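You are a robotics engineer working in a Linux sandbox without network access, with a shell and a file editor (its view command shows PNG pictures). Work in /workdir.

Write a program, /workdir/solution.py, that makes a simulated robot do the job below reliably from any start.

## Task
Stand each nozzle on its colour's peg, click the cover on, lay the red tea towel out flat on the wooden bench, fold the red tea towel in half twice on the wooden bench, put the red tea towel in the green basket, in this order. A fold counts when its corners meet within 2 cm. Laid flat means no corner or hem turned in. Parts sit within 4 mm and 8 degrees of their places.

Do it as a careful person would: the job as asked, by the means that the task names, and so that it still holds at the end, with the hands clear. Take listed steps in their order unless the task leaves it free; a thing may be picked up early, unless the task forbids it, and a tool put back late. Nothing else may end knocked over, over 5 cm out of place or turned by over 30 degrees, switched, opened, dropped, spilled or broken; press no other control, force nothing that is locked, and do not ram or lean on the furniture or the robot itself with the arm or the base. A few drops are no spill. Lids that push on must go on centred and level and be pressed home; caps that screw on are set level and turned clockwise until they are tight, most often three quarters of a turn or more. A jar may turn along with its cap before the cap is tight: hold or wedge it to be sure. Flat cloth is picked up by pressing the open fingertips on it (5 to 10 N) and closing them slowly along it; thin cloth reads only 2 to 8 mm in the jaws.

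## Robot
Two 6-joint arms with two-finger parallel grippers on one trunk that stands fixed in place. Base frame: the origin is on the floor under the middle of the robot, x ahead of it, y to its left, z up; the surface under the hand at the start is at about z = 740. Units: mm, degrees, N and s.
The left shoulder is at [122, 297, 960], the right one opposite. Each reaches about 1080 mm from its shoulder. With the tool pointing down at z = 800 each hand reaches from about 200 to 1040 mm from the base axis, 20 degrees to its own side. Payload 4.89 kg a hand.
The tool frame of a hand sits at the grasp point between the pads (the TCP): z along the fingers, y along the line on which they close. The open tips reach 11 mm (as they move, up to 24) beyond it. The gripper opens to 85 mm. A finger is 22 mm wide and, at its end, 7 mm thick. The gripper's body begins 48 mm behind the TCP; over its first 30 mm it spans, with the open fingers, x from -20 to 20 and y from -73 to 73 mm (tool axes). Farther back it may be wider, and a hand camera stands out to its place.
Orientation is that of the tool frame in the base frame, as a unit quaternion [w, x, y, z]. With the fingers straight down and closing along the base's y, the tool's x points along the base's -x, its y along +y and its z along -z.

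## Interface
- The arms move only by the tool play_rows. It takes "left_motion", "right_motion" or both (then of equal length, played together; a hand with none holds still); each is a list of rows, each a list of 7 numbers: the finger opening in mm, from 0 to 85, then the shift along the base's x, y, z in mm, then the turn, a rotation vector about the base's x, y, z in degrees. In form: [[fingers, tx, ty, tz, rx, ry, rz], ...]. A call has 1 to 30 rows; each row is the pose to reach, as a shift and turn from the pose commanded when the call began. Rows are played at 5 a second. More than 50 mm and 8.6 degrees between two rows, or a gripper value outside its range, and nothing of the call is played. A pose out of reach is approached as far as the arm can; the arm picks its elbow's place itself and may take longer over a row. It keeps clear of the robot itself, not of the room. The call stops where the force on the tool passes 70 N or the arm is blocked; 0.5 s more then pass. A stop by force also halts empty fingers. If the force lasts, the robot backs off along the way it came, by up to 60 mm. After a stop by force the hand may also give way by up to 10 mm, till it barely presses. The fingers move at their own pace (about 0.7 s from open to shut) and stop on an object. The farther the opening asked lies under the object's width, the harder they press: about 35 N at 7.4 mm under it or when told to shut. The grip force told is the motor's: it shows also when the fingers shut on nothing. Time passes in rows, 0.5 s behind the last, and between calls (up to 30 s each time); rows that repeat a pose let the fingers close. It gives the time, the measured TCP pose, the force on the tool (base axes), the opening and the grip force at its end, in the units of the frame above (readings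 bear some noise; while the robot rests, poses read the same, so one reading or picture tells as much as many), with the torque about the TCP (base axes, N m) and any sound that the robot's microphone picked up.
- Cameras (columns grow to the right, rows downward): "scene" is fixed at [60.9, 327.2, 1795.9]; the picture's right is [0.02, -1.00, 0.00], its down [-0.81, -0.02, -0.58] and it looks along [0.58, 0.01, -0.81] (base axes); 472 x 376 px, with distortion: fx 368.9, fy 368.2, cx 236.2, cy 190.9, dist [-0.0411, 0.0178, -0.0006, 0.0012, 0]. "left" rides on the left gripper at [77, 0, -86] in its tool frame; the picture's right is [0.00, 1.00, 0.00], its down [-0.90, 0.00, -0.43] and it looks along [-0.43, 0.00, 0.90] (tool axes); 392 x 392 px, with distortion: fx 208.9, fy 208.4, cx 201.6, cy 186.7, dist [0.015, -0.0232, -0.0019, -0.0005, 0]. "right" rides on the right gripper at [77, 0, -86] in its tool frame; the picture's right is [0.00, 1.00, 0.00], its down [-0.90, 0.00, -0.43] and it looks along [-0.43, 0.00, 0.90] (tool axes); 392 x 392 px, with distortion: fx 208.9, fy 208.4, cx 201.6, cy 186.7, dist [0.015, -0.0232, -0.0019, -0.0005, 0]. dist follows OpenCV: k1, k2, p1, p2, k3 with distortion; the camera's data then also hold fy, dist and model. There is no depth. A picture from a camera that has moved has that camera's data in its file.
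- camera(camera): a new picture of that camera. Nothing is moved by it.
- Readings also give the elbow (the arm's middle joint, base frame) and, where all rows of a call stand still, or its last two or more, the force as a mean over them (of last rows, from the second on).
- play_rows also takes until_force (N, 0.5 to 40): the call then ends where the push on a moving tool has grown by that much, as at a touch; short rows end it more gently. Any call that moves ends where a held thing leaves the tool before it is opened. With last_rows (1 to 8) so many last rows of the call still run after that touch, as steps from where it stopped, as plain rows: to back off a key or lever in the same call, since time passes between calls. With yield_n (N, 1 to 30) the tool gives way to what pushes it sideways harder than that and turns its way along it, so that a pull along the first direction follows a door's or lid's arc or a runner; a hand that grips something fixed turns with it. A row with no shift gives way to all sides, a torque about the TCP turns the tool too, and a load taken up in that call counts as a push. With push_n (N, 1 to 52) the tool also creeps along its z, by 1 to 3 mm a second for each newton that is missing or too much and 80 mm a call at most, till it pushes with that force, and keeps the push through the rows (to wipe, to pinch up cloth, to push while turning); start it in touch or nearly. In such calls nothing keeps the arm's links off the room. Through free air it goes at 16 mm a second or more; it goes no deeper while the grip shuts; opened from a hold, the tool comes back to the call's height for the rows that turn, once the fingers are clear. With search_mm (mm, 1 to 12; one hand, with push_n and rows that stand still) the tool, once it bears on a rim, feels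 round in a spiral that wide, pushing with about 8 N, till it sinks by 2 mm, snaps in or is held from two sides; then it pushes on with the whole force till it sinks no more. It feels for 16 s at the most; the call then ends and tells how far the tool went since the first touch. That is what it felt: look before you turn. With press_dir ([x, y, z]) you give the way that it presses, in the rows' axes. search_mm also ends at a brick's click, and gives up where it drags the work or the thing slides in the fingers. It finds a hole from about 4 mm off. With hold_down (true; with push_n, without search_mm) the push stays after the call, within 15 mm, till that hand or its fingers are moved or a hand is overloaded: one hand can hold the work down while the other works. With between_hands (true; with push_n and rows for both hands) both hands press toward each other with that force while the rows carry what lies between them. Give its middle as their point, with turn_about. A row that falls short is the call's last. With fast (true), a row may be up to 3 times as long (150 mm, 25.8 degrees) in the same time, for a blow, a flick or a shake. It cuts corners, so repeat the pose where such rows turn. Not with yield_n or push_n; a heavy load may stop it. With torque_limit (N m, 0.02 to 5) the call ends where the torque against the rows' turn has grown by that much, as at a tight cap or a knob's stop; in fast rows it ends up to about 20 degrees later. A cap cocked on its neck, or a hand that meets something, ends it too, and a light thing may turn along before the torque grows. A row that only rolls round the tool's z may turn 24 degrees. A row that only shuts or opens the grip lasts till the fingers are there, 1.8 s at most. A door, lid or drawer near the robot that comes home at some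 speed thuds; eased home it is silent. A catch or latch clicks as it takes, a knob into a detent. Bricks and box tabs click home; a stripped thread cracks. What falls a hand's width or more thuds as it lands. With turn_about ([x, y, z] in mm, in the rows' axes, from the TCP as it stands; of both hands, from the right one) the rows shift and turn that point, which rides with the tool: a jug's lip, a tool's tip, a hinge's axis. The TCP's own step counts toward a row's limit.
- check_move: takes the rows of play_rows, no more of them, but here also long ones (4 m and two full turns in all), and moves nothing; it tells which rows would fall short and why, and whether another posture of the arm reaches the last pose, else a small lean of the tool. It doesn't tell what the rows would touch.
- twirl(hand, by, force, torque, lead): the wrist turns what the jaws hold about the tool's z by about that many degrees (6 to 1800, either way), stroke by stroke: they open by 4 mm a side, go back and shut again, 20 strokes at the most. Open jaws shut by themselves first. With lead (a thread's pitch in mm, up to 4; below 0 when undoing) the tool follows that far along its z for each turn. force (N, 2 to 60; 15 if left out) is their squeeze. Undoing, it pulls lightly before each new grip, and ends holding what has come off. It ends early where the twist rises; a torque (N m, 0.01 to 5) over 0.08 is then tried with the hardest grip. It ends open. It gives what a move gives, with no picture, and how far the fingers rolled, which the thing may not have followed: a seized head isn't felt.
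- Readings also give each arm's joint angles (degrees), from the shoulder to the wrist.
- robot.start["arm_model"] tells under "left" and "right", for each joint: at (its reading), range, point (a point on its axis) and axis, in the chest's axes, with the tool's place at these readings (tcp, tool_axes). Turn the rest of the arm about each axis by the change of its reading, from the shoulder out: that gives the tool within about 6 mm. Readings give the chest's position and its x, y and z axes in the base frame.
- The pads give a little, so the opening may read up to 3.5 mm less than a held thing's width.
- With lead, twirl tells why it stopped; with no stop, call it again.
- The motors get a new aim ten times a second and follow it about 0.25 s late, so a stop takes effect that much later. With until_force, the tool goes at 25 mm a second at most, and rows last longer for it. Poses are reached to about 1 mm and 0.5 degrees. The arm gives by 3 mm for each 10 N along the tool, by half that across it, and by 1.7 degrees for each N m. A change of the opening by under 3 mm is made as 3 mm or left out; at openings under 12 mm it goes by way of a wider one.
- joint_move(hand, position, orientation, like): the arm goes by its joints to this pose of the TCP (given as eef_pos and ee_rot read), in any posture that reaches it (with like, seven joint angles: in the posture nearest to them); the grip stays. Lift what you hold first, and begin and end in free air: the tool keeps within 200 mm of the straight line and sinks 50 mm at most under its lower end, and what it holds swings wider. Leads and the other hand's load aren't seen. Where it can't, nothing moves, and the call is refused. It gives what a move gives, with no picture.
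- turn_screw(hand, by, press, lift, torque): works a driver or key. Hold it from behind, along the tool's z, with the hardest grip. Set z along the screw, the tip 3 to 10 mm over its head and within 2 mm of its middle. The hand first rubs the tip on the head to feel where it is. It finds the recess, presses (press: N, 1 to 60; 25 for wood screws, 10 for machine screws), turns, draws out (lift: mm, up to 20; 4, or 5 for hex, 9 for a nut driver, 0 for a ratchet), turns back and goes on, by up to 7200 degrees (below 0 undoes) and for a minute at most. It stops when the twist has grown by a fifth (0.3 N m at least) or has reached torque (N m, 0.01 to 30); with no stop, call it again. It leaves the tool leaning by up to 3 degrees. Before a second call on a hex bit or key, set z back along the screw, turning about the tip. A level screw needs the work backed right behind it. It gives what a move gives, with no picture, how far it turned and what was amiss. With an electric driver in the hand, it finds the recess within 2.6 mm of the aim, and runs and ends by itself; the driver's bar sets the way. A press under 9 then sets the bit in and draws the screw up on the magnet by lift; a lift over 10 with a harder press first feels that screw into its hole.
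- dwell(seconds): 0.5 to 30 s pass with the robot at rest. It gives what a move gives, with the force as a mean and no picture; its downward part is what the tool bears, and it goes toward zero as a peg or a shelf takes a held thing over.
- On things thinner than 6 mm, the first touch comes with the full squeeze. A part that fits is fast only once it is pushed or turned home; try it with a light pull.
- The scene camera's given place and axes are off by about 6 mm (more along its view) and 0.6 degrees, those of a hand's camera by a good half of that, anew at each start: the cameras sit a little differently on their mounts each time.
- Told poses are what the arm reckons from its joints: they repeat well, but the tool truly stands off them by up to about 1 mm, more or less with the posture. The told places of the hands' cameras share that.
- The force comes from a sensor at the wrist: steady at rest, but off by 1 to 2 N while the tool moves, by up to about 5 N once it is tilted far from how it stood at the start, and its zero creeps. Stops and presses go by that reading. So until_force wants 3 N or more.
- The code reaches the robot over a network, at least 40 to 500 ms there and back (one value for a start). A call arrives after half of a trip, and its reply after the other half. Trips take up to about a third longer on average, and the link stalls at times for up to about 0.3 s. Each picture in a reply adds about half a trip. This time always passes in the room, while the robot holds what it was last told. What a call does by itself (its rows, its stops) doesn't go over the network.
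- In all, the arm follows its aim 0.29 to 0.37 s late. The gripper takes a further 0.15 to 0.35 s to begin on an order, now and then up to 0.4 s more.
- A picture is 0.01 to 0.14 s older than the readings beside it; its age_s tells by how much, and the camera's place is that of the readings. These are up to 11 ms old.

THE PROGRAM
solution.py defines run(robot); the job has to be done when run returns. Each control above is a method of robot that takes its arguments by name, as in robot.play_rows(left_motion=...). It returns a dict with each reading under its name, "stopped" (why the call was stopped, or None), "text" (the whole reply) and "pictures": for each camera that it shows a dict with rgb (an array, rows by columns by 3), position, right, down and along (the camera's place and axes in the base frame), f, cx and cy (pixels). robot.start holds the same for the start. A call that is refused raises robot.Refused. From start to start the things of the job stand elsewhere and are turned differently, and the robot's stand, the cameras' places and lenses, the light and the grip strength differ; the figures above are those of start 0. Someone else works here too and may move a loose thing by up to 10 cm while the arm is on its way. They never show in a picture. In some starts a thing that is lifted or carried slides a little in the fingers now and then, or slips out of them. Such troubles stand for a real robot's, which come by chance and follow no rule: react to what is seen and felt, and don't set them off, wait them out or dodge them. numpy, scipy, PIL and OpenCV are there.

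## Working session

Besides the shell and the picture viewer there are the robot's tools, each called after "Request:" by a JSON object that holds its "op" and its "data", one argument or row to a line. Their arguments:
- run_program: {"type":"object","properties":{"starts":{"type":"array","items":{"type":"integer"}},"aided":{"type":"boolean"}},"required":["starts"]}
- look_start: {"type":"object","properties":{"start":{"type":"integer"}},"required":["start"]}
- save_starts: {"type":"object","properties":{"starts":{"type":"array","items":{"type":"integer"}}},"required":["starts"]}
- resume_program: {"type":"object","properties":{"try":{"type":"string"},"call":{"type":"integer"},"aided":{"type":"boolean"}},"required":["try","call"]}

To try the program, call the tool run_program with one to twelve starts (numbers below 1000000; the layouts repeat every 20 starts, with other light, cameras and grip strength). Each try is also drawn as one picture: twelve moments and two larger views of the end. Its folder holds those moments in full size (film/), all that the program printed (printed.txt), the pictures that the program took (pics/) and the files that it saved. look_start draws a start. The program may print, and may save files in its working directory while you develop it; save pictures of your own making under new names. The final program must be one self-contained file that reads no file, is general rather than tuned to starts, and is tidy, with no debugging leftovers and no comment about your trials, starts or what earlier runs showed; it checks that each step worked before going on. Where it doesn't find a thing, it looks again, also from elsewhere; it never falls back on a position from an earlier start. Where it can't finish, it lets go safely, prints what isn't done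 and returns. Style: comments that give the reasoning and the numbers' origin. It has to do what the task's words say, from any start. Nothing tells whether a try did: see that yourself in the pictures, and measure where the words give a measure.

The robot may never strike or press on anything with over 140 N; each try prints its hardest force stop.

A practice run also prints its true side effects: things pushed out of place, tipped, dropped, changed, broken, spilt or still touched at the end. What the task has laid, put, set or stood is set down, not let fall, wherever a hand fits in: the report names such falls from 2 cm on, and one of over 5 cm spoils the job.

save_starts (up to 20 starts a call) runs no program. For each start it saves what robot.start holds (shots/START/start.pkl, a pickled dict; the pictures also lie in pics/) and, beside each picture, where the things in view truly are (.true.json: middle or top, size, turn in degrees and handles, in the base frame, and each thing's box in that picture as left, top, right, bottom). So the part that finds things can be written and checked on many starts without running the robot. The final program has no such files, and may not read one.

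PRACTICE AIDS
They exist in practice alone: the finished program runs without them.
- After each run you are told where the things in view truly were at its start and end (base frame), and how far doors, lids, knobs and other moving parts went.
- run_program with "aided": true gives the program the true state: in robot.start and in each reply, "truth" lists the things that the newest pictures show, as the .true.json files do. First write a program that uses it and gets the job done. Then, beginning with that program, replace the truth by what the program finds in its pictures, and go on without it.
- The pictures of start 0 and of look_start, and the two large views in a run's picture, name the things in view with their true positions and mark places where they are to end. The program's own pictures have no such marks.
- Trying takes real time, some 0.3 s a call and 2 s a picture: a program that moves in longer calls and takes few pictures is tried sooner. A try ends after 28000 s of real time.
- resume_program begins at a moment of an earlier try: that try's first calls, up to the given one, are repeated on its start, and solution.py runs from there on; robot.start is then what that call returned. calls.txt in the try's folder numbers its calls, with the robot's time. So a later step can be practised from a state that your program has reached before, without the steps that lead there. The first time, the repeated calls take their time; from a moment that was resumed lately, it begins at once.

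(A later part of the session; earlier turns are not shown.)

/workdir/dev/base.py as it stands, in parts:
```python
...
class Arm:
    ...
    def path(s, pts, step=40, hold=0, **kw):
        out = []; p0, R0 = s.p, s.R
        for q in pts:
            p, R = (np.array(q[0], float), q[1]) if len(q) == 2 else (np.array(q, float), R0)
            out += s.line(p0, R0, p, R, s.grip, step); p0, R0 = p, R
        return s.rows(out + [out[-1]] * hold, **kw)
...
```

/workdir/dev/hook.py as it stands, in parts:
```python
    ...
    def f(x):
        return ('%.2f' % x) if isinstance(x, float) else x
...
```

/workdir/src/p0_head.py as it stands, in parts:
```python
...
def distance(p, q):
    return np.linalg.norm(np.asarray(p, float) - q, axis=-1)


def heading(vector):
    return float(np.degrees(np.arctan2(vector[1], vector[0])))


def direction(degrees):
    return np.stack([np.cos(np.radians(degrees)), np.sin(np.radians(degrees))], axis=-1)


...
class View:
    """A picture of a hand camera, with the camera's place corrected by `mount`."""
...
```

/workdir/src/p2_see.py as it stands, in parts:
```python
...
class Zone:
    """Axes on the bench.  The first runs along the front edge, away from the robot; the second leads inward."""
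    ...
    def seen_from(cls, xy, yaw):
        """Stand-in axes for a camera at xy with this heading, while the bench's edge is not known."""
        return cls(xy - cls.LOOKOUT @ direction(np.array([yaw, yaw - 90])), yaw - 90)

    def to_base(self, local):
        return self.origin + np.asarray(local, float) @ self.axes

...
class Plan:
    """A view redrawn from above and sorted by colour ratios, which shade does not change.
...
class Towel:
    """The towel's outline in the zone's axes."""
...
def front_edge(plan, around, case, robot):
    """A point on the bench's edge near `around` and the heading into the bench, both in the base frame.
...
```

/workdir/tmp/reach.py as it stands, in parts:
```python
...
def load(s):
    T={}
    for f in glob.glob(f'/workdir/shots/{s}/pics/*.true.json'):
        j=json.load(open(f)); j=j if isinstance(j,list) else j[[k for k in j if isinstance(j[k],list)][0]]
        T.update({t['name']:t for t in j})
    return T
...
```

```bash
cd /workdir; cat src/p4_fold.py; cat dev/mk.sh dev/hook.py dev/t2.py dev/ft.sh dev/off.py
```

```text
# ------------------------------------------------------------------------------------------------------ folding
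#
# One hand cannot hold a whole hem straight, but it can hold half of one.  So the front hem is doubled first; hung from
# there the towel falls into its first fold, and the same hold then carries that end over for the second.

HOLD = 49.0       # a doubled hem is held this far from its corners: farther and they splay, nearer and the crease flops
STRIP, PACK = np.array([WIDTH / 2, LENGTH]), np.array([WIDTH / 2, LENGTH / 2])


def half_circle(start, goal, height, shares):
    """Spots and heights along an arch; shares run from 0 to 1."""
    cos, sin = direction(180 * shares).T
    return zip(start + np.outer((1 - cos) / 2, goal - start), height * sin, shares)


def hanging_tilt(size):
    """Cloth held off its middle hangs with its centre under the fingers, turned by this angle."""
    return heading([size[1] / 2 - OVERHANG, size[0] / 2 - HOLD])


def front_corners(towel):
    """The flat towel's front corners, told from its sides and rear hem, since they sag where they overhang."""
    sides = [towel.side(sign, 40, 160) for sign in (-1, 1)]
    fronts = towel.corners[:1:-1, 1] - (LENGTH + 1) * towel.lengthwise[1]
    return np.array([foot + inward * front / inward[1] for (foot, inward), front in zip(sides, fronts)])


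def far_corner_out(bench, towel):
    """Slide the towel until its far front corner stands out over the edge.  Returns the front corners.

    The near corner is kept 8 mm behind, which is as far as turning the other one over will drag it.
    """
    for _ in range(7):
        front, rear = front_corners(towel), towel.corners[2:]
        slant, lag = 8 - (front[0, 1] - front[1, 1]), front[1, 1] + P.get('far', 17)
        trace("front", front.ravel())
        if abs(slant) > 6:
            shift = np.array([1.2 * slant, max(6, 4 - lag)])
            bench.draw_side(rear, rear + shift + np.outer([-1, 1], [0, slant / 2]))
        elif lag < -2.5:
            bench.draw_side(rear, rear + [0, 8 - lag])
        elif lag > 2.5:
            bench.draw_side(front, front - [0, lag + 2])
        else:
            break
        towel = bench.towel()
    return front_corners(towel)


def corner_below(bench):
    """The near front corner and the direction of the side that leaves it, while the hand hovers beside it."""
    towel = Towel(Plan(bench.arm.look(), bench.zone))
    foot, inward = towel.side(-1, 12, 90)
    across, reach = (towel.outline - foot) @ -left_of(inward), (towel.outline - foot) @ inward
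    return foot + inward * np.median(reach[(abs(across - 14) < 8) & (reach < 40)]), inward


def turn_corner_over(bench, front):
    """Take the far front corner and turn it over, like a page, onto the near one."""
    arm, tips = bench.arm, bench.tips
    skew = bench.easy_skew(front[0, 0], 4)
    start = bench.take_hem(front[1, 0] - 20, roll=-180)
    if start is None:
        return False
    mirrored = (start - front[1]) * [-1, 1]
    # The turn drags the near corner some 18 mm ahead of it and 8 mm outward, so it is looked at again on arrival.
    goal = front[0] + mirrored + [-14, -8]
    arch = half_circle(start, goal, 0.85 * distance(start, goal) / 2, np.linspace(0, 1, 13)[1:-2])
    held = arm.go(*[tips(spot, height + 14 * share, LEVEL, skew * share, roll=-180 * (1 - share))
                    for spot, height, share in arch], tips(goal, 60, 45, skew), step=25, rest=2)
    corner, inward = corner_below(bench)
    first, goal = goal, corner + mirrored + P.get('shift', [4, 0])
    held &= arm.go(tips(goal, 40, LEVEL, skew), tips(goal, 14, LEVEL, skew), step=15)
    trace("turned", skew, mirrored, corner, inward * 57.3, goal - first, held, arm.gap)
    if P.get('peek'): snap('turned'); spread_now(bench.zone, 'held')
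    bench.let_go(16)
    return held


def doubled_hem(bench):
    """Slide the half-turned towel until its hem stands out as it should.  Returns the place to hold and its direction.

    The front corners droop, so they are told from the near side and the rear hem, which still lie flat.
    """
    for _ in range(3):
        towel = bench.towel()
        foot, inward = towel.side(-1, 90, 370)
        across, reach = (towel.outline - foot) @ -left_of(inward), (towel.outline - foot) @ inward
        rear = foot + inward * (np.median(reach[(abs(across - 40) < 25) & (reach > 300)]) - 1.5)
        hold = rear - LENGTH * inward - HOLD * left_of(inward)
        trace("cone", rear, inward * 57.3, hold, across[reach < 40].min())
        lag = hold[1] + OVERHANG
        if -4 < lag < 3:
            break
        spot = hold + 50 * inward + 10 * -left_of(inward) if lag > 0 else rear - 70 * inward - 60 * left_of(inward)
        bench.slide(spot, spot - inward * (lag + 3 * np.sign(lag)), -left_of(inward), gap=50)
    return hold, inward


def hang_and_draw_in(bench, start, skew, askew, end):
    """Let the towel hang from the doubled hem, then draw it in over the edge, which sweeps both layers straight."""
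    tips, lane, tilt = bench.tips, end[0], hanging_tilt(STRIP)
    # The hand stays flatter than the rising cloth, or the upper corner would be pulled back over the fingers.
    lift = [tips(start + [0, 8], 30, LEVEL, 0, skew), tips(start + [0, 33], 100, LEVEL, 0, askew)]
    lift += [tips((lane, inward), height, pitch, 0, askew)
             for inward, height, pitch in [(60, 280, 30), (40, LENGTH + 24, 55), (-50, LENGTH + 24, 90)]]
    draw = [tips((lane, inward), 40, 90, 0, askew) for inward in (-50, 20)]
    draw += [tips((lane, inward), height, 90, tilt) for inward, height in [(100, 30), (end[1] - 30, 30), (end[1], 12)]]
    held = bench.arm.go(*lift, step=25, rest=3)
    rel(bench, 'hang')
    held = held and bench.arm.go(*draw, step=20, rest=5)
    rel(bench, 'drawn')
    return held


def carry_over(bench, start, depth):
    """Carry the strip's held end in an arch onto its free end, which the camera measures from the top."""
    arm, tilt = bench.arm, hanging_tilt(STRIP)
    goal = start - (LENGTH - 2 * depth) * direction(90 - tilt)
    rise = half_circle(start, goal, 170, np.linspace(0, 0.5, 7)[1:])
    held = arm.go(*[bench.tips(spot, 12 + height, 90, tilt) for spot, height, _ in rise], step=25, rest=2)
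    strip = Towel(Plan(arm.look(), bench.zone))
    foot, inward = strip.side(-1, 45, 150)
    lying = strip.outline[strip.outline[:, 1] < 100]
    across, reach = (lying - foot) @ -left_of(inward), (lying - foot) @ inward
    width, end = np.median(across[across > 100]), np.median(reach[(abs(across - HOLD) < 25) & (reach < 80)])
    trace("free end", foot, inward * 57.3, width, end)
    # The bend behind the fingers gives up 14 mm when it is let go.
    goal = foot + inward * (end + depth + P.get('db', 14)) - left_of(inward) * (width / 2 - 70 + HOLD + P.get('da', 0))
    fall = half_circle(start, goal, 170, np.linspace(0.5, 1, 7)[1:])
    held &= arm.go(*[bench.tips(spot, 17 + height, np.interp(share, [0.5, 0.9], [90, 25]), 90 - heading(inward))
                     for spot, height, share in fall], step=25, rest=2)
    bench.let_go(12)
    return held


def fold_twice(bench, towel):
    front = far_corner_out(bench, bench.draw_in(towel, 0))
    if not turn_corner_over(bench, front):
        raise Failed("page turn")
    hold, inward = doubled_hem(bench)
    along, square = hold[0] - hold[1] * inward[0], 90 - heading(inward)
    skew = bench.easy_skew(along, square)
    start = bench.take_hem(along, skew)
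    if start is None:
        raise Failed("hem")
    depth = start[1] - hold[1]
    trace("hem skew", skew, square, depth)
    end = np.array([bench.zone.tray + 125, LENGTH - depth + 5])
    hang_and_draw_in(bench, start, skew, skew - square, end)
    carry_over(bench, end, depth)
    return bench.towel()


# ------------------------------------------------------------------------------------------------------- basket

def into_basket(bench, front, basket):
    """Take the folded towel by its open end and lay it along the basket, far end first."""
    arm, tilt = bench.arm, hanging_tilt(PACK)
    # Turned 6 degrees and set 10 mm toward the robot it still lies on the floor, and asks less of the arm's reach.
    lengthwise = direction(heading(basket.lengthwise) - P.get('yaw', 4))
    centre, yaw = basket.centre - 8 * basket.crosswise, 90 - heading(lengthwise) + tilt

    def route(skew):
        return [bench.tips(centre + ahead * direction(90 - yaw), height, pitch, yaw, skew - tilt) for ahead, height, pitch in
                [(90, 290, 30), (105, 245, 30), (90, 205, 30), (50, 165, 30), (-65, 60, 50), (-88, 30, 55)]]

    skew = next((skew for skew in range(0, 30, 5) if all(arm.reaches(*pose) for pose in route(skew))), 30)
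    start = bench.take_hem(front[0, 0] + HOLD, skew)
    lift = [bench.tips(start + [0, inward], height, pitch, tilt, skew - tilt)
            for inward, height, pitch in [(15, 55, 45), (120, 210, 50), (160, 290, 45)]]
    held = arm.go(*lift, *route(skew)[:2], step=25, rest=5)
    scene_shot(bench.zone, "over", basket.centre)
    held = held and arm.go(*route(skew)[2:], step=15)
    trace("laid", skew, held, arm.gap, arm.force, arm.position - route(skew)[-1][0], arm.reply["left_joint angles"])
    scene_shot(bench.zone, "down", basket.centre)
    arm.grip(16)
    back = arm.commanded - 45 * arm.axes[:, 2]
    arm.go((back, None), (back + 120 * UP, None), step=15, rest=0)
cd /workdir; cat src/p*.py dev/hook.py ${1:+dev/$1.py} > solution.py; python3 -m py_compile solution.py


np.set_printoptions(precision=1, suppress=True, linewidth=200)
import os, sys, pickle
_ARM = []; _N = [0]; _T = {}; _B = {}
def trace(*a):
    def f(x):
        return ('%.2f' % x) if isinstance(x, float) else x
    print('[%.0f]' % (_ARM[0].reply['clock'] if _ARM else 0), *map(f, a), file=open('trace.txt', 'a'))
def start_no():
    return int(os.getcwd().split('start')[-1])
_init = Arm.__init__
def _init2(self, robot, hand):
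    _init(self, robot, hand)
    if hand == 'left': _ARM[:] = [self]
Arm.__init__ = _init2
def _look2(self):
    rep = self.robot.camera(camera=self.hand)
    _T.clear(); _T.update({t['name']: t for t in rep.get('truth') or []}); _B.update(_T)
    return View(rep['pictures'][self.hand], self.mount)
Arm.look = _look2
def _dump(view, z, o, tag):
    cv2.imwrite('v%02d.jpg' % _N[0], o)
    pickle.dump(dict(picture=view.picture, mount=_ARM[0].mount, zone=(z.origin, z.inward, z.tray), truth=dict(_T), tag=tag), open('v%02d.pkl' % _N[0], 'wb'))
    _N[0] += 1
_tinit = Towel.__init__
def _tinit2(t, plan):
    _tinit(t, plan); z = plan.zone; tag = sys._getframe(2).f_code.co_name[:9]
    o = plan.rgb[:, :, ::-1].copy(); o[plan.cloth & (t.depth < 1.5)] = (0, 255, 0)
    px = lambda q: (int(q[1] - z.FIRST[1]), int(q[0] - z.FIRST[0]))
    txt = '%s %.2f' % (tag, t.share); w = _T.get('red tea towel')
    if w:
        c = z.to_local(w['own_corners'])
        for i, q in enumerate(c):
            cv2.circle(o, px(q), 4, (255, 0, 0), -1); cv2.putText(o, str(i), px(q + [-6, 4]), 0, 0.9, (255, 0, 0), 2)
        txt += ' T%.2f z%d' % (w['lies_open'], w['top_z'] - 740)
        trace('TOWEL', _N[0], tag, c.round().astype(int).tolist(), [int(q[2] - 740) for q in w['own_corners']], w['lies_open'], int(w['top_z'] - 740), 'seen %.3f %.0f %.0f' % (t.share, t.length, t.width), t.corners.round().astype(int).tolist())
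    else:
        trace('TOWEL', _N[0], tag, 'seen %.3f %.0f %.0f' % (t.share, t.length, t.width), t.corners.round().astype(int).tolist())
    o = o[80:620, 20:660].copy(); cv2.putText(o, txt, (28, 525), 0, 1.1, (0, 255, 255), 2)
    _dump(plan.view, z, o, tag)
Towel.__init__ = _tinit2
_binit = Basket.__init__
def _binit2(b, view, z):
    pickle.dump(dict(picture=view.picture, mount=_ARM[0].mount, zone=(z.origin, z.inward, z.tray), truth=dict(_T)), open('b%03d.pkl' % _ARM[0].reply['clock'], 'wb'))
    _binit(b, view, z); w = _T.get('towel basket'); be = _B.get('wooden bench')
    trace('BASKET', b.centre, np.array(b.size), w and b.centre - z.to_local(w['top']), w and wrap(heading(b.lengthwise @ z.axes) - w['yaw'] - 90, 180), 'zone', be and (z.origin - be['top'][:2]) @ direction(np.array([45., -45.])).T, wrap(z.inward), z.tray)
Basket.__init__ = _binit2
def snap(tag, rgb=None):
    "a hand picture into the v series"
    v = _ARM[0].look(); o = cv2.resize(v.rgb[30:361, :, ::-1], (640, 540), interpolation=cv2.INTER_CUBIC)
    cv2.putText(o, tag, (28, 525), 0, 1.1, (0, 255, 255), 2); cv2.imwrite('v%02d.jpg' % _N[0], o)
    pickle.dump(dict(picture=v.picture, mount=_ARM[0].mount, truth=dict(_T), tag=tag), open('v%02d.pkl' % _N[0], 'wb')); _N[0] += 1
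    return v
def scene_shot(zone, tag, local=(0, 200)):
    rep = _ARM[0].robot.camera(camera='scene'); p = rep['pictures']['scene']; T = {t['name']: t for t in rep.get('truth') or []}
    w = T.get('red tea towel')
    if w: trace('SCENE', tag, np.c_[zone.to_local(w['own_corners']), np.array(w['own_corners'])[:, 2] - 740].round().astype(int).tolist())
    v = View(p, np.zeros(6)); u, w = v.pixels(at(zone.to_base(local), 780)).astype(int)
    o = cv2.resize(p['rgb'][max(w - 72, 0):w + 72, max(u - 85, 0):u + 85, ::-1], (640, 540), interpolation=cv2.INTER_CUBIC)
    cv2.putText(o, tag, (28, 525), 0, 1.1, (0, 255, 255), 2)
    cv2.imwrite('v%02d.jpg' % _N[0], o); _N[0] += 1
P = {}
def spread_now(z, tag, origin=0):
    w = _T.get('red tea towel')
    if not w: return
    c = np.array(w['own_corners'])
    trace('SPREAD', tag, '%.0f %.0f' % (distance(c[:, None, :2], c[:, :2]).max(), distance(c[:, None], c).max()), np.c_[z.to_local(c) - origin, c[:, 2] - 740].round().astype(int).tolist(), w['lies_open'], int(w['top_z'] - 740))
_move = Arm.move
def _move2(self, *w, **k):
    st = _move(self, *w, **k); goal = np.asarray(w[-1][0], float)
    if not k.get('until_force') and not k.get('push_n') and k.get('rest', 1) and (st or distance(self.position, goal) > 8):
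        trace('SHORT', sys._getframe(2).f_code.co_name, st, self.position - goal, self.reply[self.hand + '_joint angles'], self.reply['text'][-200:].replace('\n', ' '))
    return st
Arm.move = _move2
def rel(bench, tag):
    "true corners from the fingertips, in the zone's axes"
    arm = bench.arm; T = {t['name']: t for c in ('left',) for t in arm.robot.camera(camera=c).get('truth') or []}
    w = T.get('red tea towel'); tip = arm.position + 24 * arm.axes[:, 2]
    if w:
        c = np.array(w['own_corners']) - tip; trace('REL', tag, np.c_[c[:, :2] @ bench.zone.axes.T, c[:, 2]].round().astype(int).tolist())

def finish(bench, towel, pushed=0):
    spread_now(bench.zone, 'folded'); trace('pack', towel.length, towel.width)
    if towel.length > 260 or towel.width > 190: return
    if pushed: bench.shift_basket(bench.basket(), -pushed)
    basket = bench.basket()
    towel, front = bench.overhang(bench.towel(), -50, OVERHANG + 3); spread_now(bench.zone, 'slid')
    into_basket(bench, front, basket)
    basket = bench.basket(); snap('end'); spread_now(bench.zone, 'END', basket.centre)

def run(robot):
    arm = Arm(robot, "left")
    park(Arm(robot, "right"))
    case = find_case(arm); calibrate(arm, case); case = find_case(arm, case.centre)
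    bench = Bench(arm, case)
    pushed = bench.make_room()
    towel = lay_flat(bench)
    P.update(peek=1)
    finish(bench, fold_twice(bench, towel), pushed)
# usage: ft.sh run : the folding part of each trace, tersely
for d in $(ls -d /workdir/runs/$1_start* | sort -t t -k3 -n); do echo "== ${d##*/}"; grep -E "TOWEL|turned|hem|cone|front|free|laid|SPREAD|SHORT|SCENE" $d/trace.txt | awk '/ front /&&!f{f=1;print p} {p=$0} f' | sed -e 's/seen.*//' -e 's/^\[[0-9]*\] //' -e 's/, /,/g' -e 's/  */ /g' | grep -vE "${2:-^$}" | cut -c1-${3:-150}; done
import sys,pickle,glob,cv2,numpy as np,os
trace=lambda *a:None
for f in ('p0_head','p1_case','p2_see','p3_towel','p4_fold'): exec(open(f'/workdir/src/{f}.py').read())
np.set_printoptions(precision=1,suppress=True,linewidth=200)
def views(runs,cond):
    for r in runs:
        for d in sorted(glob.glob(f'/workdir/runs/{r}_start*'),key=lambda d:int(d.split('start')[-1])):
            for f in sorted(glob.glob(d+'/v*.pkl')):
                v=pickle.load(open(f,'rb')); w=v['truth'].get('red tea towel')
                if 'zone' in v and w and cond(v,w):
                    z=Zone(*v['zone']); c=np.c_[z.to_local(w['own_corners']),np.array(w['own_corners'])[:,2]-740]
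                    yield f[14:-4],v,Towel(Plan(View(v['picture'],v['mount']),z)),c
```

```bash
cd /workdir; cat src/p1_case.py
```

```text
# ------------------------------------------------------------------------------------------- nozzles and cover

# Sizes of the parts, measured in close pictures.  Profiles are (height, radius) from the foot up.
TRAY = BENCH + 4.0
CASE_FLOOR = TRAY + 16.0
CASE_RADIUS = 65.0
RING = 38.8                                             # the six pegs stand on a ring of this radius
PEG = [(0, 16.0), (0.1, 10.0), (26, 3.0)]               # on its coloured disc
NOZZLE = [(0, 15.5), (8, 15.5), (10, 14.0), (44, 6.0)]
COVER_HEIGHT = 81.0                                     # with the knob
KNOB_RADIUS, KNOB_HEIGHT = 12.0, 16.0

# Hue range and least saturation of each paint; wood and the steel tray stay under a saturation of 0.45.
PAINTS = {"red": (-20, 9, 0.42), "orange": (10, 32, 0.55), "yellow": (37, 70, 0.45),
          "green": (95, 175, 0.28), "blue": (200, 242, 0.35), "purple": (250, 330, 0.28)}


def paint_blobs(view, colour):
    """Masks of the separate patches of one paint."""
    low, high, saturation = PAINTS[colour]
    hsv = view.hsv()
    mask = ((hsv[..., 0] - low) % 360 < high - low) & (hsv[..., 1] > saturation) & (hsv[..., 2] > 0.1)
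    labels, count = ndimage.label(ndimage.binary_opening(mask))
    sizes = np.bincount(labels.ravel())
    blobs = []
    for label in range(1, count + 1):
        if 30 < sizes[label] < 9000:
            # The parts are nearly convex, and the hull takes in a nozzle's dark mouth.
            hull = cv2.convexHull(cv2.findNonZero((labels == label).astype(np.uint8)))
            blob = cv2.fillConvexPoly(np.zeros(mask.shape, np.uint8), hull, 1) > 0
            if sizes[label] > 0.6 * blob.sum():
                blobs.append(blob)
    return blobs


def middle_of(mask):
    moments = cv2.moments(mask.astype(np.float32))
    return np.array([moments["m10"], moments["m01"]]) / max(moments["m00"], 1e-9)


def silhouette(view, foot, profile, axis=UP):
    """How a turned solid with its foot at this point looks in the view."""
    across = unit(np.cross(axis, [0.6, 0.8, 0.001]))
    ring = direction(np.arange(0, 360, 12)) @ np.array([across, np.cross(axis, across)])
    rims = [view.pixels(foot + height * np.asarray(axis) + radius * ring) for height, radius in profile]
    fine = np.zeros([3 * size for size in view.rgb.shape[:2]], np.uint8)
    for pair in zip(rims, rims[1:]):
        hull = cv2.convexHull(np.round((np.vstack(pair) * 3 + 1) * 16).astype(np.int32))
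        cv2.fillConvexPoly(fine, hull, 255, shift=4)
    return cv2.resize(fine, view.rgb.shape[1::-1], interpolation=cv2.INTER_AREA).astype(np.float32) / 255


def overlap(model, mask):
    return float(np.minimum(model, mask).sum() / max(np.maximum(model, mask).sum(), 1))


def fit_upright(view, blob, z, profile):
    """Where an upright solid on the plane z stands if the blob is its picture, and how well the shapes agree."""
    seen = view.on_plane(middle_of(blob), z + 10)
    xy = seen.copy()
    for _ in range(3):
        model = silhouette(view, at(xy, z), profile)
        if model.sum() < 10:
            return xy, 0.0
        xy = xy + seen - view.on_plane(middle_of(model), z + 10)
    return xy, overlap(silhouette(view, at(xy, z), profile), blob)


def disc_centre(view, xy):
    """Centre a guess on the rim of a peg's disc, where the colour changes fastest toward the white floor."""
    rgb = view.rgb.astype(np.float32) + 4
    tint = rgb / rgb.sum(axis=2, keepdims=True)
    spokes, radii = direction(np.arange(0, 360, 10)), np.arange(12.0, 20.1, 0.5)
    for _ in range(4):
        samples = view.sample(tint, at(xy + radii[None, :, None] * spokes[:, None], CASE_FLOOR))
        change = (np.diff(samples, axis=1) ** 2).sum(axis=2) + 1e-12
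        rim = change @ (radii[1:] - 0.25) / change.sum(axis=1)
        xy = xy + 2 * (rim - rim.mean()) @ spokes / len(spokes)
    return xy


class Case:
    """The case as one view shows it: its `centre` and each colour's `peg`."""

    def __init__(self, view, blobs):
        self.view = view
        self.seen = {colour: fit_upright(view, blob, CASE_FLOOR, PEG)[0] for colour, blob in blobs.items()}
        self.from_above = distance(view.position[:2], np.mean(list(self.seen.values()), axis=0)) < 25
        if self.from_above:
            self.seen = {colour: disc_centre(view, xy) for colour, xy in self.seen.items()}
        self.centre = np.mean(list(self.seen.values()), axis=0)
        # The pegs make a regular hexagon, which averages out the error of each.
        angles = {colour: heading(xy - self.centre) for colour, xy in self.seen.items()}
        phase = heading(direction(6 * np.array(list(angles.values()))).sum(axis=0)) / 6
        self.peg = {colour: self.centre + RING * direction(angle - wrap(angle - phase, 60))
                    for colour, angle in angles.items()}
        self.error = max(distance(self.peg[colour], self.seen[colour]) for colour in self.peg)

    def mouth(self, colour):
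        """Brightness at the place of a seated nozzle's tip, over that of the paint round it."""
        value = self.view.hsv()[..., 2]
        tip = np.array([circle(self.peg[colour], CASE_FLOOR + NOZZLE[-1][0], radius) for radius in (0.5, 1.5, 2.5)])
        paint = circle(self.peg[colour], CASE_FLOOR + 10, 12.5)[None]
        return float(np.percentile(self.view.sample(value, tip), 20) / np.median(self.view.sample(value, paint)))

    def empty(self):
        """Colours with no nozzle seated: a nozzle shows its dark mouth, where a bare peg is as bright as its disc."""
        return [colour for colour in PAINTS if self.mouth(colour) > 0.65]


def case_in(view):
    """Six patches of different paints on a ring of the right size, or None."""
    blobs = {colour: sorted(paint_blobs(view, colour), key=np.sum, reverse=True) for colour in PAINTS}
    if not all(blobs.values()):
        return None
    spots = {colour: np.array([view.on_plane(middle_of(blob), CASE_FLOOR + 8) for blob in found])
             for colour, found in blobs.items()}
    best = None
    for four in itertools.product(*(spots[colour] for colour in ("yellow", "green", "blue", "purple"))):
        rough = np.mean(four, axis=0)
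        if distance(four, rough).max() > 1.5 * RING:
            continue
        # Of each paint take the largest patch there; the pale rim of the orange disc can pass for red.
        chosen = {colour: blobs[colour][np.argmax(distance(spots[colour], rough) < 1.7 * RING)] for colour in PAINTS}
        case = Case(view, chosen)
        # The leaflet's drawing of the case stands high over the bench, so its ring comes out too wide.
        if case.error < (best.error if best else 6):
            best = case
    return best


SURVEY = BENCH + 340.0     # the fingers pass over the leaflet, the tallest thing on the bench (265 mm)
CLEAR = BENCH + 120.0      # the fingers pass over the cover on its case (90 mm)


def search_places(arm):
    """Places all over the arm's reach; a picture from the survey height covers some 600 mm."""
    return [arm.axis + reach * direction(angle)
            for reach, angle in [(450, -22), (450, 15), (650, -15), (480, -45), (650, 15), (450, 50)]]


def measure_case(arm, near, yaw=None, z=CLEAR + 25):
    """The case from straight above, if it is about there."""
    yaw = arm.outward(near) if yaw is None else yaw
    for _ in range(3):
        # The picture ends 16 degrees behind the vertical, so stand back a little to keep every tip in it.
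        case = case_in(arm.look_down_on(near - 6 * direction(yaw), z, yaw))
        if case is None or case.from_above:
            return case
        near = case.centre
    return None


def find_case(arm, near=None, yaw=None):
    """Measure the case where it last was, or else search for it from high up."""
    case = None if near is None else measure_case(arm, near, yaw)
    for place in search_places(arm):
        if case:
            break
        rough = case_in(arm.look_down_on(place, SURVEY, height=SURVEY))
        case = rough and measure_case(arm, rough.centre)
    if case is None:
        raise Failed("the nozzle case was not found")
    return case


def calibrate(arm, case):
    """Find how the camera sits on its mount (some 3 mm off its told place) from four views of the pegs.

    Turning the hand round the case tells the camera's shift, and a second height tells its tilt.
    """
    middle = arm.outward(case.centre)
    cases = [case] + [measure_case(arm, case.centre, middle + turn, z)
                      for z, turn in [(CLEAR + 10, 95), (CLEAR + 130, 30), (CLEAR + 10, -75)]]
    cases = [other for other in cases if other and distance(other.centre, case.centre) < 15]
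    colours = list(PAINTS)
    pixels = [other.view.pixels(at([other.seen[colour] for colour in colours], CASE_FLOOR)) for other in cases]

    def misfit(values):
        mount, pegs = values[:6], at(values[6:].reshape(6, 2), CASE_FLOOR)
        errors = [(View(other.view.picture, mount).pixels(pegs) - seen).ravel() / 0.4
                  for other, seen in zip(cases, pixels)]
        return np.concatenate(errors + [mount / [3, 3, 3, 0.4, 0.4, 0.4]])

    guess = np.concatenate([arm.mount] + [case.peg[colour] for colour in colours])
    fit = least_squares(misfit, guess, loss="soft_l1")
    arm.mount = fit.x[:6]
    trace("calibration", arm.mount, len(cases), np.sqrt(np.mean(fit.fun ** 2)) * 0.4, fit.x[6:].reshape(6, 2).mean(0),
          distance(fit.x[6:].reshape(6, 2), fit.x[6:].reshape(6, 2).mean(0)))


def loose_nozzles(view, colour, case, least):
    """Places outside the case where the view may show the nozzle of this colour standing."""
    blobs, places = paint_blobs(view, colour), []
    for blob in blobs:
        xy, agreement = fit_upright(view, blob, TRAY, NOZZLE)
        if agreement > least and CASE_RADIUS + 8 < distance(xy, case.centre) < 450:
            # A red check of the towel has others round it; a nozzle stands alone.
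            around = silhouette(view, at(xy, TRAY + 10), [(0, 42), (1, 42)]) > 0.5
            if sum((other & around).any() for other in blobs) == 1:
                places.append(xy)
    return places


def agreed(sightings):
    """A place that two views give alike.  What is drawn on the leaflet stands higher and shifts between views."""
    for first, second in itertools.combinations(sightings, 2):
        for p, q in itertools.product(first, second):
            if distance(p, q) < 5:
                return (p + q) / 2
    return None


def find_cover(views, case, near=None):
    """The clear cover shows by its edges only: search for the centre round which its circles fit all views."""
    rims = [(TRAY, CASE_RADIUS, 1.0), (TRAY + COVER_HEIGHT, KNOB_RADIUS, 0.6),
            (TRAY + COVER_HEIGHT - KNOB_HEIGHT, KNOB_RADIUS, 0.4)]
    middle, half = (case.centre, 380) if near is None else (near, 120)
    steps = np.arange(-half, half + 1.0)
    grid = middle + np.stack(np.meshgrid(steps, steps), axis=-1)
    score = np.zeros(grid.shape[:2], np.float32)
    for view in views:
        grey = np.log(cv2.cvtColor(view.rgb, cv2.COLOR_RGB2GRAY).astype(np.float32) + 8)
        for z, radius, weight in rims:
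            plan = cv2.GaussianBlur(view.sample(grey, at(grid, z)), (0, 0), 1.5)
            dx, dy = cv2.Sobel(plan, -1, 1, 0) / 8, cv2.Sobel(plan, -1, 0, 1) / 8
            # Edge directions with doubled angles, so that light-to-dark and dark-to-light count alike; faint
            # edges count nearly as much as strong ones.
            strength = dx * dx + dy * dy + 0.006 ** 2
            span = np.arange(-radius - 4, radius + 5)
            x, y = np.meshgrid(span, span)
            band = np.exp(-0.5 * (np.hypot(x, y) - radius) ** 2)
            band *= weight / band.sum() / np.maximum(x * x + y * y, 1)
            score += cv2.filter2D((dx * dx - dy * dy) / strength, -1, band * (x * x - y * y))
            score += cv2.filter2D(2 * dx * dy / strength, -1, band * 2 * x * y)
    score[distance(grid, case.centre) < 2 * CASE_RADIUS - 8] = 0
    peak = np.unravel_index(np.argmax(score), score.shape)
    return grid[peak], float(score[peak] / len(views))


def grasp_yaw(arm, xy, obstacles):
    """The heading that keeps the open fingers and their links farthest from (centre, radius) obstacles."""
    def room(yaw):
        hand = xy + np.outer([-55, -30, 30, 55], direction(yaw + 90))
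        return min([distance(hand, centre).min() - radius for centre, radius in obstacles] + [45])
    middle = arm.outward(xy)
    return max(middle + np.arange(-90, 90, 5), key=lambda yaw: room(yaw) - 0.02 * abs(yaw - middle))


def survey_tray(arm, case, colours):
    """Places of the loose nozzles and of the cover.  Views are added round the case until all are seen twice."""
    back = unit(arm.axis - case.centre)
    views, sightings = [], {colour: [] for colour in colours}
    # The camera looks ahead, so it stands on the robot's side of what it is to see.
    for nearer, side in [(190, 60), (190, -60), (90, 0), (270, 0), (140, 150), (140, -170), (0, -70), (0, 70)]:
        place = case.centre + nearer * back + side * left_of(back)
        place = arm.axis + unit(place - arm.axis) * max(distance(place, arm.axis), 300)
        views.append(arm.look_down_on(place, SURVEY - 30, gap=85, height=SURVEY - 30))
        for colour in colours:
            sightings[colour].append(loose_nozzles(views[-1], colour, case, 0.52))
        places = {colour: agreed(sightings[colour]) for colour in colours}
        places = {colour: xy for colour, xy in places.items() if xy is not None}
        cover, score = find_cover(views[-2:], case)
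        trace("survey", list(places), cover, score)
        if len(views) > 1 and len(places) == len(colours) and score > 0.9:
            break
    return places, cover


def pick_nozzle(arm, colour, xy, yaw, case):
    """Take the nozzle by its foot, the only part of it that is not a cone.  Returns whether it is held."""
    gap = 42.0
    for turn in (0, 90, 45):
        axes = downward(arm.easy_yaw(xy, yaw + turn))
        arm.travel(at(xy, TRAY + 100), axes, CLEAR, gap)
        # It may have been moved while the arm was on its way.
        seen = [place for place in loose_nozzles(arm.look(), colour, case, 0.68) if distance(place, xy) < 10]
        if not seen:
            return False
        trace(colour, "nozzle", seen[0], distance(seen[0], xy))
        xy = seen[0]
        # The foot is only 8 mm high, so feel for the surface.  An early touch is the tray's rim or a neighbour.
        touch = at(xy, TRAY + tip_reach(gap))
        arm.move((touch + 55 * UP, axes), (touch + 11 * UP, axes), step=20)
        arm.move((touch - 8 * UP, axes), step=3, rest=0, until_force=4)
        trace("touch", arm.position - touch)
        if arm.position[2] < touch[2] + 2:
            arm.move((at(xy, arm.position[2] + 2.5), axes), rest=0)
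            if 26 < arm.grip(20) < 33:
                return True
            arm.grip(gap)
    return False


def place_nozzle(arm, colour, case):
    """Lower the held nozzle over its peg.  Returns the case as last seen."""
    def yaw():
        # The nozzles leave 8 mm between neighbours, so one finger goes inside the ring and one outside.
        return arm.easy_yaw(case.centre, heading(case.peg[colour] - case.centre) + 90)

    case = find_case(arm, case.centre, yaw())
    trace("case", case.centre, case.error, np.array([case.mouth(c) * 10 for c in PAINTS]), arm.gap)
    if arm.gap < 26:
        return case
    axes = downward(yaw())
    seat = at(case.peg[colour], CASE_FLOOR + 1 + tip_reach(31))
    arm.travel(seat + 45 * UP, axes, CLEAR - 20)
    arm.move((seat + 14 * UP, axes), step=15)
    arm.move((seat - 4 * UP, axes), step=3, rest=0, until_force=4)
    trace("set", arm.position - seat, arm.gap)
    arm.grip(41)
    arm.move((arm.position + 55 * UP, None), step=20, rest=0)
    return case


def stand_nozzles(arm):
    """Returns the filled case and where the cover was seen."""
    case = find_case(arm)
    calibrate(arm, case)
    case = find_case(arm, case.centre)
    for _ in range(4):
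        places, cover = survey_tray(arm, case, case.empty())
        for colour in list(places):
            xy = places.pop(colour)
            obstacles = [(other, 16) for other in places.values()] + [(cover, CASE_RADIUS), (case.centre, 45)]
            if pick_nozzle(arm, colour, xy, grasp_yaw(arm, xy, obstacles), case):
                case = place_nozzle(arm, colour, case)
        case = find_case(arm, case.centre)
        trace("case", case.centre, case.error, np.array([case.mouth(c) * 10 for c in PAINTS]))
        if not case.empty():
            return case, cover
    raise Failed("no nozzle stands on these pegs: " + ", ".join(case.empty()))


def locate_cover(arm, case, near):
    """The loose cover from straight above.  If it is not where it was seen, the tray is surveyed again."""
    for _ in range(5):
        cover, score = find_cover([arm.look_down_on(near, CLEAR + 40, gap=60)], case, near)
        trace("cover", cover, score)
        if score > 0.8 and distance(cover, near) < 6:
            return cover
        near = cover if score > 0.6 else survey_tray(arm, case, [])[1]
    raise Failed("the cover was not found")


def take_knob(arm, xy, foot):
    """Grip the knob of the cover whose rim stands at the height `foot`.  Returns whether it is held."""
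    yaw = arm.outward(xy)
    knob = at(xy, foot + COVER_HEIGHT - KNOB_HEIGHT + 2 + tip_reach(2 * KNOB_RADIUS))
    # Each grip centres the cover along the line on which the fingers close, so two at right angles centre it fully.
    arm.travel(knob, downward(yaw + 45), CLEAR + 10, gap=45)
    arm.grip(15)
    arm.grip(45)
    arm.go((knob, downward(yaw - 45)))
    return holds_knob(arm.grip(0))


def holds_knob(gap):
    return abs(gap - 2 * KNOB_RADIUS) < 4


def press_cover(arm, case):
    """Set the held cover on the case and press it home.  Returns whether its catch was heard to snap."""
    # The cover's rim rides 9.5 mm over the tray on the case's catch, which takes about 30 N.
    seat = at(case.centre, TRAY + 9.5 + COVER_HEIGHT - KNOB_HEIGHT + 2 + tip_reach(2 * KNOB_RADIUS))
    arm.go((seat + 14 * UP, None), step=12)
    arm.move((seat - 8 * UP, None), step=3, until_force=5)
    trace("cover touch", arm.position - seat, arm.gap)
    if arm.position[2] > seat[2] + 3.5:
        return False
    for push in (20, 36, 45):
        arm.play([(0, arm.commanded, arm.axes)] * 7, push_n=push)
        trace("push", push, arm.position - seat, arm.force, arm.reply.get("heard"))
        if "snap" in str(arm.reply.get("heard")):
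            return True
    return False


def click_cover(arm, case, near):
    """Carry the cover over the nozzles and click it on."""
    for _ in range(3):
        near = locate_cover(arm, case, near)
        if take_knob(arm, near, TRAY):
            break
        arm.grip(45)
    else:
        raise Failed("the cover could not be picked up")
    lifted = arm.commanded[2] + 75      # the rim clears the nozzles' tips, 60 mm over the tray
    for _ in range(3):
        arm.go((at(arm.commanded[:2], lifted), None), step=15)
        arm.go((at(case.centre, lifted), None), step=25)
        arm.look()
        if holds_knob(arm.gap) and press_cover(arm, case):
            arm.grip(45)
            arm.go((at(arm.commanded[:2], CLEAR + 30), None), rest=0)
            return
    raise Failed("the cover did not click on")


def park(arm):
    """Draw the idle hand up and back along its own arm, out of the other one's way."""
    goal = arm.axis + 400 * unit(arm.position[:2] - arm.axis)
    arm.travel(at(goal, SURVEY + 30), arm.axes, SURVEY + 30)
```

```bash
cd /workdir; ls runs/041_start1/; cat runs/041_start1/trace.txt; cat dev/pics.py dev/zoom.py dev/q.py dev/rs.py dev/vr.sh
```

```text
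calls.txt
film
film.png
pics
printed.txt
solution.py
trace.txt
v00.jpg
v00.pkl
v01.jpg
v01.pkl
v02.jpg
v02.pkl
v03.jpg
v03.pkl
[18] calibration [ 2.2  1.6 -0.4 -0.   0.1  0.1] 4 0.10 [685.2 152.5] [38.9 39.  38.9 39.  38.9 38.9]
[25] TOWEL 0 __init__ [[123, 65], [111, 138], [-95, 36], [26, -75]] [1, 1, 1, 1] 0.26 60 seen 0.236 230 196 [[-96, 27], [37, -57], [134, 76], [77, 173]]
[27] edge 0.05 -296.00 313.50
[29] TOWEL 1 __init__ [[18, 492], [-29, 550], [-156, 358], [4, 322]] [1, 1, 1, 1] 0.26 60 seen 0.248 232 187 [[-162, 357], [9, 326], [13, 539], [-85, 570]]
[32] edge 0.05 -296.00 315.00
[38] TOWEL 2 __init__ [[329, 41], [319, 115], [110, 18], [228, -96]] [1, 1, 1, 1] 0.26 60 seen 0.186 229 171 [[114, 27], [217, -68], [335, 90], [287, 152]]
[40] edge 0.05 -296.00 313.50
[48] TOWEL 3 __init__ [[183, 560], [130, 613], [22, 410], [185, 390]] [1, 1, 1, 1] 0.26 60 seen 0.245 205 198 [[19, 411], [190, 396], [190, 597], [60, 597]]
[50] edge 0.05 -292.00 315.00
"usage: pics.py scale run/start:first-last ... : rows of v pictures"
import sys,glob,cv2,numpy as np,os
sc=float(sys.argv[1]); rows=[]
for it in sys.argv[2:]:
    d,r=it.split(':'); run,st=d.split('/'); ims=[]
    idx=[i for part in r.split(',') for i in range(int(part.split('-')[0]),int(part.split('-')[-1])+1)]
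    for i in idx:
        f=f'/workdir/runs/{run}_start{st}/v{i:02d}.jpg'
        if os.path.exists(f):
            im=cv2.resize(cv2.imread(f),(640,540)); cv2.putText(im,f'{d}/{i}',(5,34),0,1.2,(255,255,0),3); ims.append(cv2.resize(im,None,fx=sc,fy=sc,interpolation=cv2.INTER_AREA))
    rows.append(ims)
h,w=rows[0][0].shape[:2]; M=np.zeros((h*len(rows),w*max(map(len,rows)),3),np.uint8)
for y,r in enumerate(rows):
    for x,i in enumerate(r): M[y*h:y*h+h,x*w:x*w+w]=i
cv2.imwrite('/workdir/tmp/a.png',M); print(M.shape)
"usage: zoom.py scale a0 a1 b0 b1 percol run/start/view ... : plan crops at full detail"
import sys,pickle,cv2,numpy as np
sys.path.insert(0,'/workdir/dev')
exec(open('/workdir/src/p0_head.py').read()); trace=lambda *a:None; CASE_RADIUS=70
exec(open('/workdir/src/p2_see.py').read())
s=float(sys.argv[1]); a0,a1,b0,b1,n=map(int,sys.argv[2:7]); ims=[]
for it in sys.argv[7:]:
    r,st,v=it.split('/'); d=pickle.load(open(f'/workdir/runs/{r}_start{st}/v{int(v):02d}.pkl','rb'))
    view=View(d['picture'],d['mount'])
    if 'zone' in d:
        z=Zone(*d['zone']); g=np.stack(np.meshgrid(np.arange(a0,a1,1/s),np.arange(b0,b1,1/s),indexing='ij'),-1)
        w=view.pixels(at(z.to_base(g),CLOTH)).astype(np.float32); im=cv2.remap(view.rgb,w[...,0],w[...,1],cv2.INTER_CUBIC)[:,:,::-1].copy()
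        t=d['truth'].get('red tea towel')
        if t:
            for i,q in enumerate(t['own_corners']):
                q=z.to_local(view.on_plane(view.pixels(q),CLOTH)); p=(int((q[1]-b0)*s),int((q[0]-a0)*s)); cv2.circle(im,p,2,(255,0,0),-1); cv2.putText(im,str(i),(p[0]+3,p[1]),0,.5,(255,0,0),1)
    else:
        im=cv2.resize(view.rgb[:,:,::-1],(int((b1-b0)*s),int((a1-a0)*s)),interpolation=cv2.INTER_CUBIC)
    im=cv2.resize(im,(int((b1-b0)*s),int((a1-a0)*s)))
    cv2.putText(im,it+' '+d['tag'],(3,14),0,.5,(0,255,255),1); ims.append(im)
while len(ims)%n: ims.append(ims[0]*0)
M=np.vstack([np.hstack(ims[i:i+n]) for i in range(0,len(ims),n)]); cv2.imwrite('/workdir/tmp/a.png',M); print(M.shape)
"usage: q.py test 'python list of dicts' : build solution.py and set the queue of variants for the next resumes"
import sys,json,glob,os
n=max(int(os.path.basename(d)[:3]) for d in glob.glob('/workdir/runs/*'))+1
json.dump(dict(first=n,v=eval(sys.argv[2])),open('/workdir/tmp/queue.json','w'))
os.system('cd /workdir; cat src/p*.py dev/hook.py dev/rs.py dev/%s.py > solution.py; python3 -m py_compile solution.py'%sys.argv[1]); print('first',n)
import glob, json
def resumed(robot, run='030'):
    "a Bench rebuilt from the last plan of an earlier try, and the next variant of the queue"
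    arm = Arm(robot, 'left'); fs = sorted(glob.glob('/workdir/runs/%s_start%d/v*.pkl' % (run, start_no())))
    d = [d for d in (pickle.load(open(f, 'rb')) for f in fs) if 'zone' in d][-1]
    arm.mount = d['mount']; bench = Bench.__new__(Bench); bench.arm = arm; bench.zone = Zone(*d['zone'])
    bench.case = np.array([bench.zone.tray - 85, 277.])
    n = int(os.getcwd().split('/')[-1][:3]); q = json.load(open('/workdir/tmp/queue.json'))
    v = q['v'][(n - q['first']) % len(q['v'])]; trace('VARIANT', v)
    return bench, v
cd /workdir; for r in "$@"; do grep -hE "VARIANT|REL|SPREAD|pack|free|SHORT" runs/${r}_start*/trace.txt | sed -e 's/^\[[0-9]*\] //' -e 's/, /,/g' | grep -v "REL held" | cut -c1-140; done
```

```bash
cd /workdir; ls runs/041_start1/pics | head -40; cat runs/041_start1/pics/*left*.json | tail -30 | head -40; ls runs | awk -F_ '{print $1}' | sort -u | tr '\n' ' '
```

```text
000_left.json
000_left.png
000_right.json
000_right.png
000_scene.json
000_scene.png
003_left.json
003_left.png
006_left.json
006_left.png
008_left.json
008_left.png
011_left.json
011_left.png
013_left.json
013_left.png
016_left.json
016_left.png
018_left.json
018_left.png
021_left.json
021_left.png
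023_left.json
023_left.png
026_left.json
026_left.png
028_left.json
028_left.png
031_left.json
031_left.png
033_left.json
033_left.png
036_left.json
036_left.png
038_left.json
038_left.png
041_left.json
041_left.png
{"position": [566.8, 433.0, 1135.4], "right": [-0.0, 1.0, -0.0006], "down": [0.9013, 0.0003, 0.4332], "along": [0.4332, -0.0005, -0.9013], "f": 208.9, "cx": 201.6, "cy": 186.7, "fy": 208.4, "dist": [0.015, -0.0232, -0.0019, -0.0005, 0], "model": "radial", "age_s": 0.049}{"position": [476.4, 251.2, 1165.4], "right": [0.0838, 0.9964, -0.0016], "down": [0.8986, -0.0748, 0.4324], "along": [0.4308, -0.0377, -0.9016], "f": 208.9, "cx": 201.6, "cy": 186.7, "fy": 208.4, "dist": [0.015, -0.0232, -0.0019, -0.0005, 0], "model": "radial", "age_s": 0.021}{"position": [678.3, 152.2, 972.0], "right": [0.204, 0.979, 0.0016], "down": [0.8844, -0.185, 0.4284], "along": [0.4197, -0.086, -0.9036], "f": 208.9, "cx": 201.6, "cy": 186.7, "fy": 208.4, "dist": [0.015, -0.0232, -0.0019, -0.0005, 0], "model": "radial", "age_s": 0.038}{"position": [681.8, 146.0, 955.9], "right": [-0.9922, 0.1246, -0.0031], "down": [0.1113, 0.8966, 0.4287], "along": [0.0562, 0.4249, -0.9035], "f": 208.9, "cx": 201.6, "cy": 186.7, "fy": 208.4, "dist": [0.015, -0.0232, -0.0019, -0.0005, 0], "model": "radial", "age_s": 0.022}{"position": [677.1, 148.9, 1076.5], "right": [-0.3077, 0.9514, -0.0033], "down": [0.8563, 0.2785, 0.435], "along": [0.4147, 0.1311, -0.9004], "f": 208.9, "cx": 201.6, "cy": 186.7, "fy": 208.4, "dist": [0.015, -0.0232, -0.0019, -0.0005, 0], "model": "radial", "age_s": 0.035}{"position": [682.4, 156.5, 956.5], "right": [0.9985, 0.0549, 0.0007], "down": [0.0493, -0.9029, 0.4269], "along": [0.0241, -0.4262, -0.9043], "f": 208.9, "cx": 201.6, "cy": 186.7, "fy": 208.4, "dist": [0.015, -0.0232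, -0.0019, -0.0005, 0], "model": "radial", "age_s": 0.032}{"position": [676.6, 152.1, 971.4], "right": [0.2082, 0.9781, 0.0014], "down": [0.8816, -0.1883, 0.4327], "along": [0.4235, -0.0888, -0.9015], "f": 208.9, "cx": 201.6, "cy": 186.7, "fy": 208.4, "dist": [0.015, -0.0232, -0.0019, -0.0005, 0], "model": "radial", "age_s": 0.04}{"position": [686.9, 251.9, 1191.0], "right": [0.0521, 0.9986, -0.0035], "down": [0.9001, -0.0454, 0.4334], "along": [0.4326, -0.0257, -0.9012], "f": 208.9, "cx": 201.6, "cy": 186.7, "fy": 208.4, "dist": [0.015, -0.0232, -0.0019, -0.0005, 0], "model": "radial", "age_s": 0.04}{"position": [699.7, 377.0, 1190.9], "right": [-0.1344, 0.9909, 0.0026], "down": [0.8931, 0.12, 0.4336], "along": [0.4294, 0.0605, -0.9011], "f": 208.9, "cx": 201.6, "cy": 186.7, "fy": 208.4, "dist": [0.015, -0.0232, -0.0019, -0.0005, 0], "model": "radial", "age_s": 0.035}{"position": [688.2, 588.1, 1190.9], "right": [-0.4544, 0.8908, -0.0023], "down": [0.8046, 0.4115, 0.4282], "along": [0.3824, 0.1927, -0.9036], "f": 208.9, "cx": 201.6, "cy": 186.7, "fy": 208.4, "dist": [0.015, -0.0232, -0.0019, -0.0005, 0], "model": "radial", "age_s": 0.049}{"position": [709.9, 373.9, 1191.3], "right": [-0.1393, 0.9903, -0.0023], "down": [0.8946, 0.1269, 0.4285], "along": [0.4247, 0.0576, -0.9035], "f": 208.9, "cx": 201.6, "cy": 186.7, "fy": 208.4, "dist": [0.015, -0.0232, -0.0019, -0.0005, 0], "model": "radial", "age_s": 0.023}{"position": [399.2, 80.4, 1191.7], "right": [0.4855, 0.8742, -0.0018], "down": [0.7883, -0.437, 0.4332], "along": [0.3779, -0.2118, -0.9013], "f": 208.9, "cx": 201.6, "cy": 186.7, "fy": 208.4, "dist": [0.015, -0.0232, -0.0019, -0.0005, 0], "model": "radial", "age_s": 0.027}{"position": [477.8, 250.8, 1191.0], "right": [0.0863, 0.9962, 0.0053], "down": [0.9011, -0.0802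, 0.4262], "along": [0.425, -0.032, -0.9046], "f": 208.9, "cx": 201.6, "cy": 186.7, "fy": 208.4, "dist": [0.015, -0.0232, -0.0019, -0.0005, 0], "model": "radial", "age_s": 0.029}{"position": [695.5, 370.9, 1190.7], "right": [-0.1356, 0.9907, -0.007], "down": [0.8913, 0.125, 0.4359], "along": [0.4327, 0.0529, -0.8999], "f": 208.9, "cx": 201.6, "cy": 186.7, "fy": 208.4, "dist": [0.015, -0.0232, -0.0019, -0.0005, 0], "model": "radial", "age_s": 0.026}{"position": [347.7, 764.6, 1191.7], "right": [-0.9196, 0.3928, 0.0044], "down": [0.3559, 0.8283, 0.4326], "along": [0.1663, 0.3994, -0.9015], "f": 208.9, "cx": 201.6, "cy": 186.7, "fy": 208.4, "dist": [0.015, -0.0232, -0.0019, -0.0005, 0], "model": "radial", "age_s": 0.049}{"position": [494.0, 536.6, 1190.7], "right": [-0.5351, 0.8447, -0.0056], "down": [0.7611, 0.4849, 0.4308], "along": [0.3666, 0.2262, -0.9025], "f": 208.9, "cx": 201.6, "cy": 186.7, "fy": 208.4, "dist": [0.015, -0.0232, -0.0019, -0.0005, 0], "model": "radial", "age_s": 0.026}{"position": [696.7, 381.7, 1190.8], "right": [-0.1534, 0.9882, 0.0022], "down": [0.8904, 0.1373, 0.434], "along": [0.4285, 0.0685, -0.9009], "f": 208.9, "cx": 201.6, "cy": 186.7, "fy": 208.4, "dist": [0.015, -0.0232, -0.0019, -0.0005, 0], "model": "radial", "age_s": 0.042}002 003 004 005 006 007 008 009 010 011 012 013 014 015 016 017 018 019 020 021 022 023 024 025 026 027 028 029 030 031 032 033 034 035 036 037 038 039 040 041 042 043 044 045 046 047 048 049 050 051 052 053 054 055 
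```

```bash
cd /workdir; cat > dev/edge.py <<'E'
exec(open('/workdir/dev/off.py').read())
import json
def loadpic(f):
    p=json.load(open(f)); p['rgb']=cv2.imread(f[:-4]+'png')[:,:,::-1].copy(); return p
def cases():
    seen=set()
    for d in sorted(glob.glob('/workdir/runs/0[2-9]*_start*')):
        if not os.path.exists(d+'/trace.txt') or ' edge ' not in open(d+'/trace.txt').read() or not os.path.exists(d+'/v00.pkl'): continue
        st=int(d.split('start')[-1])
        v=pickle.load(open(d+'/v00.pkl','rb'))
        if 'zone' not in v or st in seen: continue
        fs=sorted(glob.glob(d+'/pics/*_left.json')); ps=[json.load(open(f))['position'] for f in fs]
        i=int(np.argmin(distance(np.array(ps),np.array(v['picture']['position']))))
        t=Towel(Plan(View(v['picture'],v['mount']),Zone(*v['zone']))); centre=t.zone.to_base(t.centre)
        view=View(loadpic(fs[i+1]),v['mount']); yaw=heading(view.axes[2]); 
        S=pickle.load(open(f'/workdir/shots/{st}/start.pkl','rb')) if os.path.exists(f'/workdir/shots/{st}/start.pkl') else None
        case=np.array(ps[2][:2]); 
        import re
        m=re.search(r'calibration.*?\] \d [\d.]+ \[ *([-\d.]+) +([-\d.]+)',open(d+'/trace.txt').read()); case=np.array([float(m[1]),float(m[2])])
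        seen.add(st)
        yield st,Plan(view,Zone.seen_from(view.position[:2],yaw)),centre,case,np.array([122.,297.])
E
cat > tmp/e.py <<'E'
exec(open('/workdir/dev/edge.py').read())
trace=lambda *a: print('   ',*a)
ims=[]
for st,plan,centre,case,robot in cases():
    print(st)
    try: p,inw=front_edge(plan,centre,case,robot); print('   ->',(p-centre)@direction(inw),inw)
    except Failed as e: print('   FAIL')
    if st in (1,5,19,11):
        y=np.clip(plan.yellow*400+160,0,255).astype(np.uint8); ims.append(np.vstack([plan.rgb[::2,::2,::-1],cv2.cvtColor(y[::2,::2],cv2.COLOR_GRAY2BGR)]))
cv2.imwrite('tmp/a.png',np.hstack(ims))
E
python3 tmp/e.py | tr '\n' ' ' | sed 's/ \([0-9]*\)     edge/\n\1 edge/g'; ls shots | tr '\n' ' '
```

```text
0 1 10 11 12 13 14 15 16 17 18 19 2 3 4 5 6 7 8 9 Traceback (most recent call last):
  File "/workdir/tmp/e.py", line 4, in <module>
    for st,plan,centre,case,robot in cases():
                                     ~~~~~^^
  File "<string>", line 14, in cases
  File "<string>", line 46, in __init__
  File "<string>", line 54, in to_base
ValueError: operands could not be broadcast together with remapped shapes [original->remapped]: (900,720,2)->(900,newaxis,newaxis) (2,2,2,2)->(2,2,newaxis,newaxis)  and requested shape (720,2)
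```

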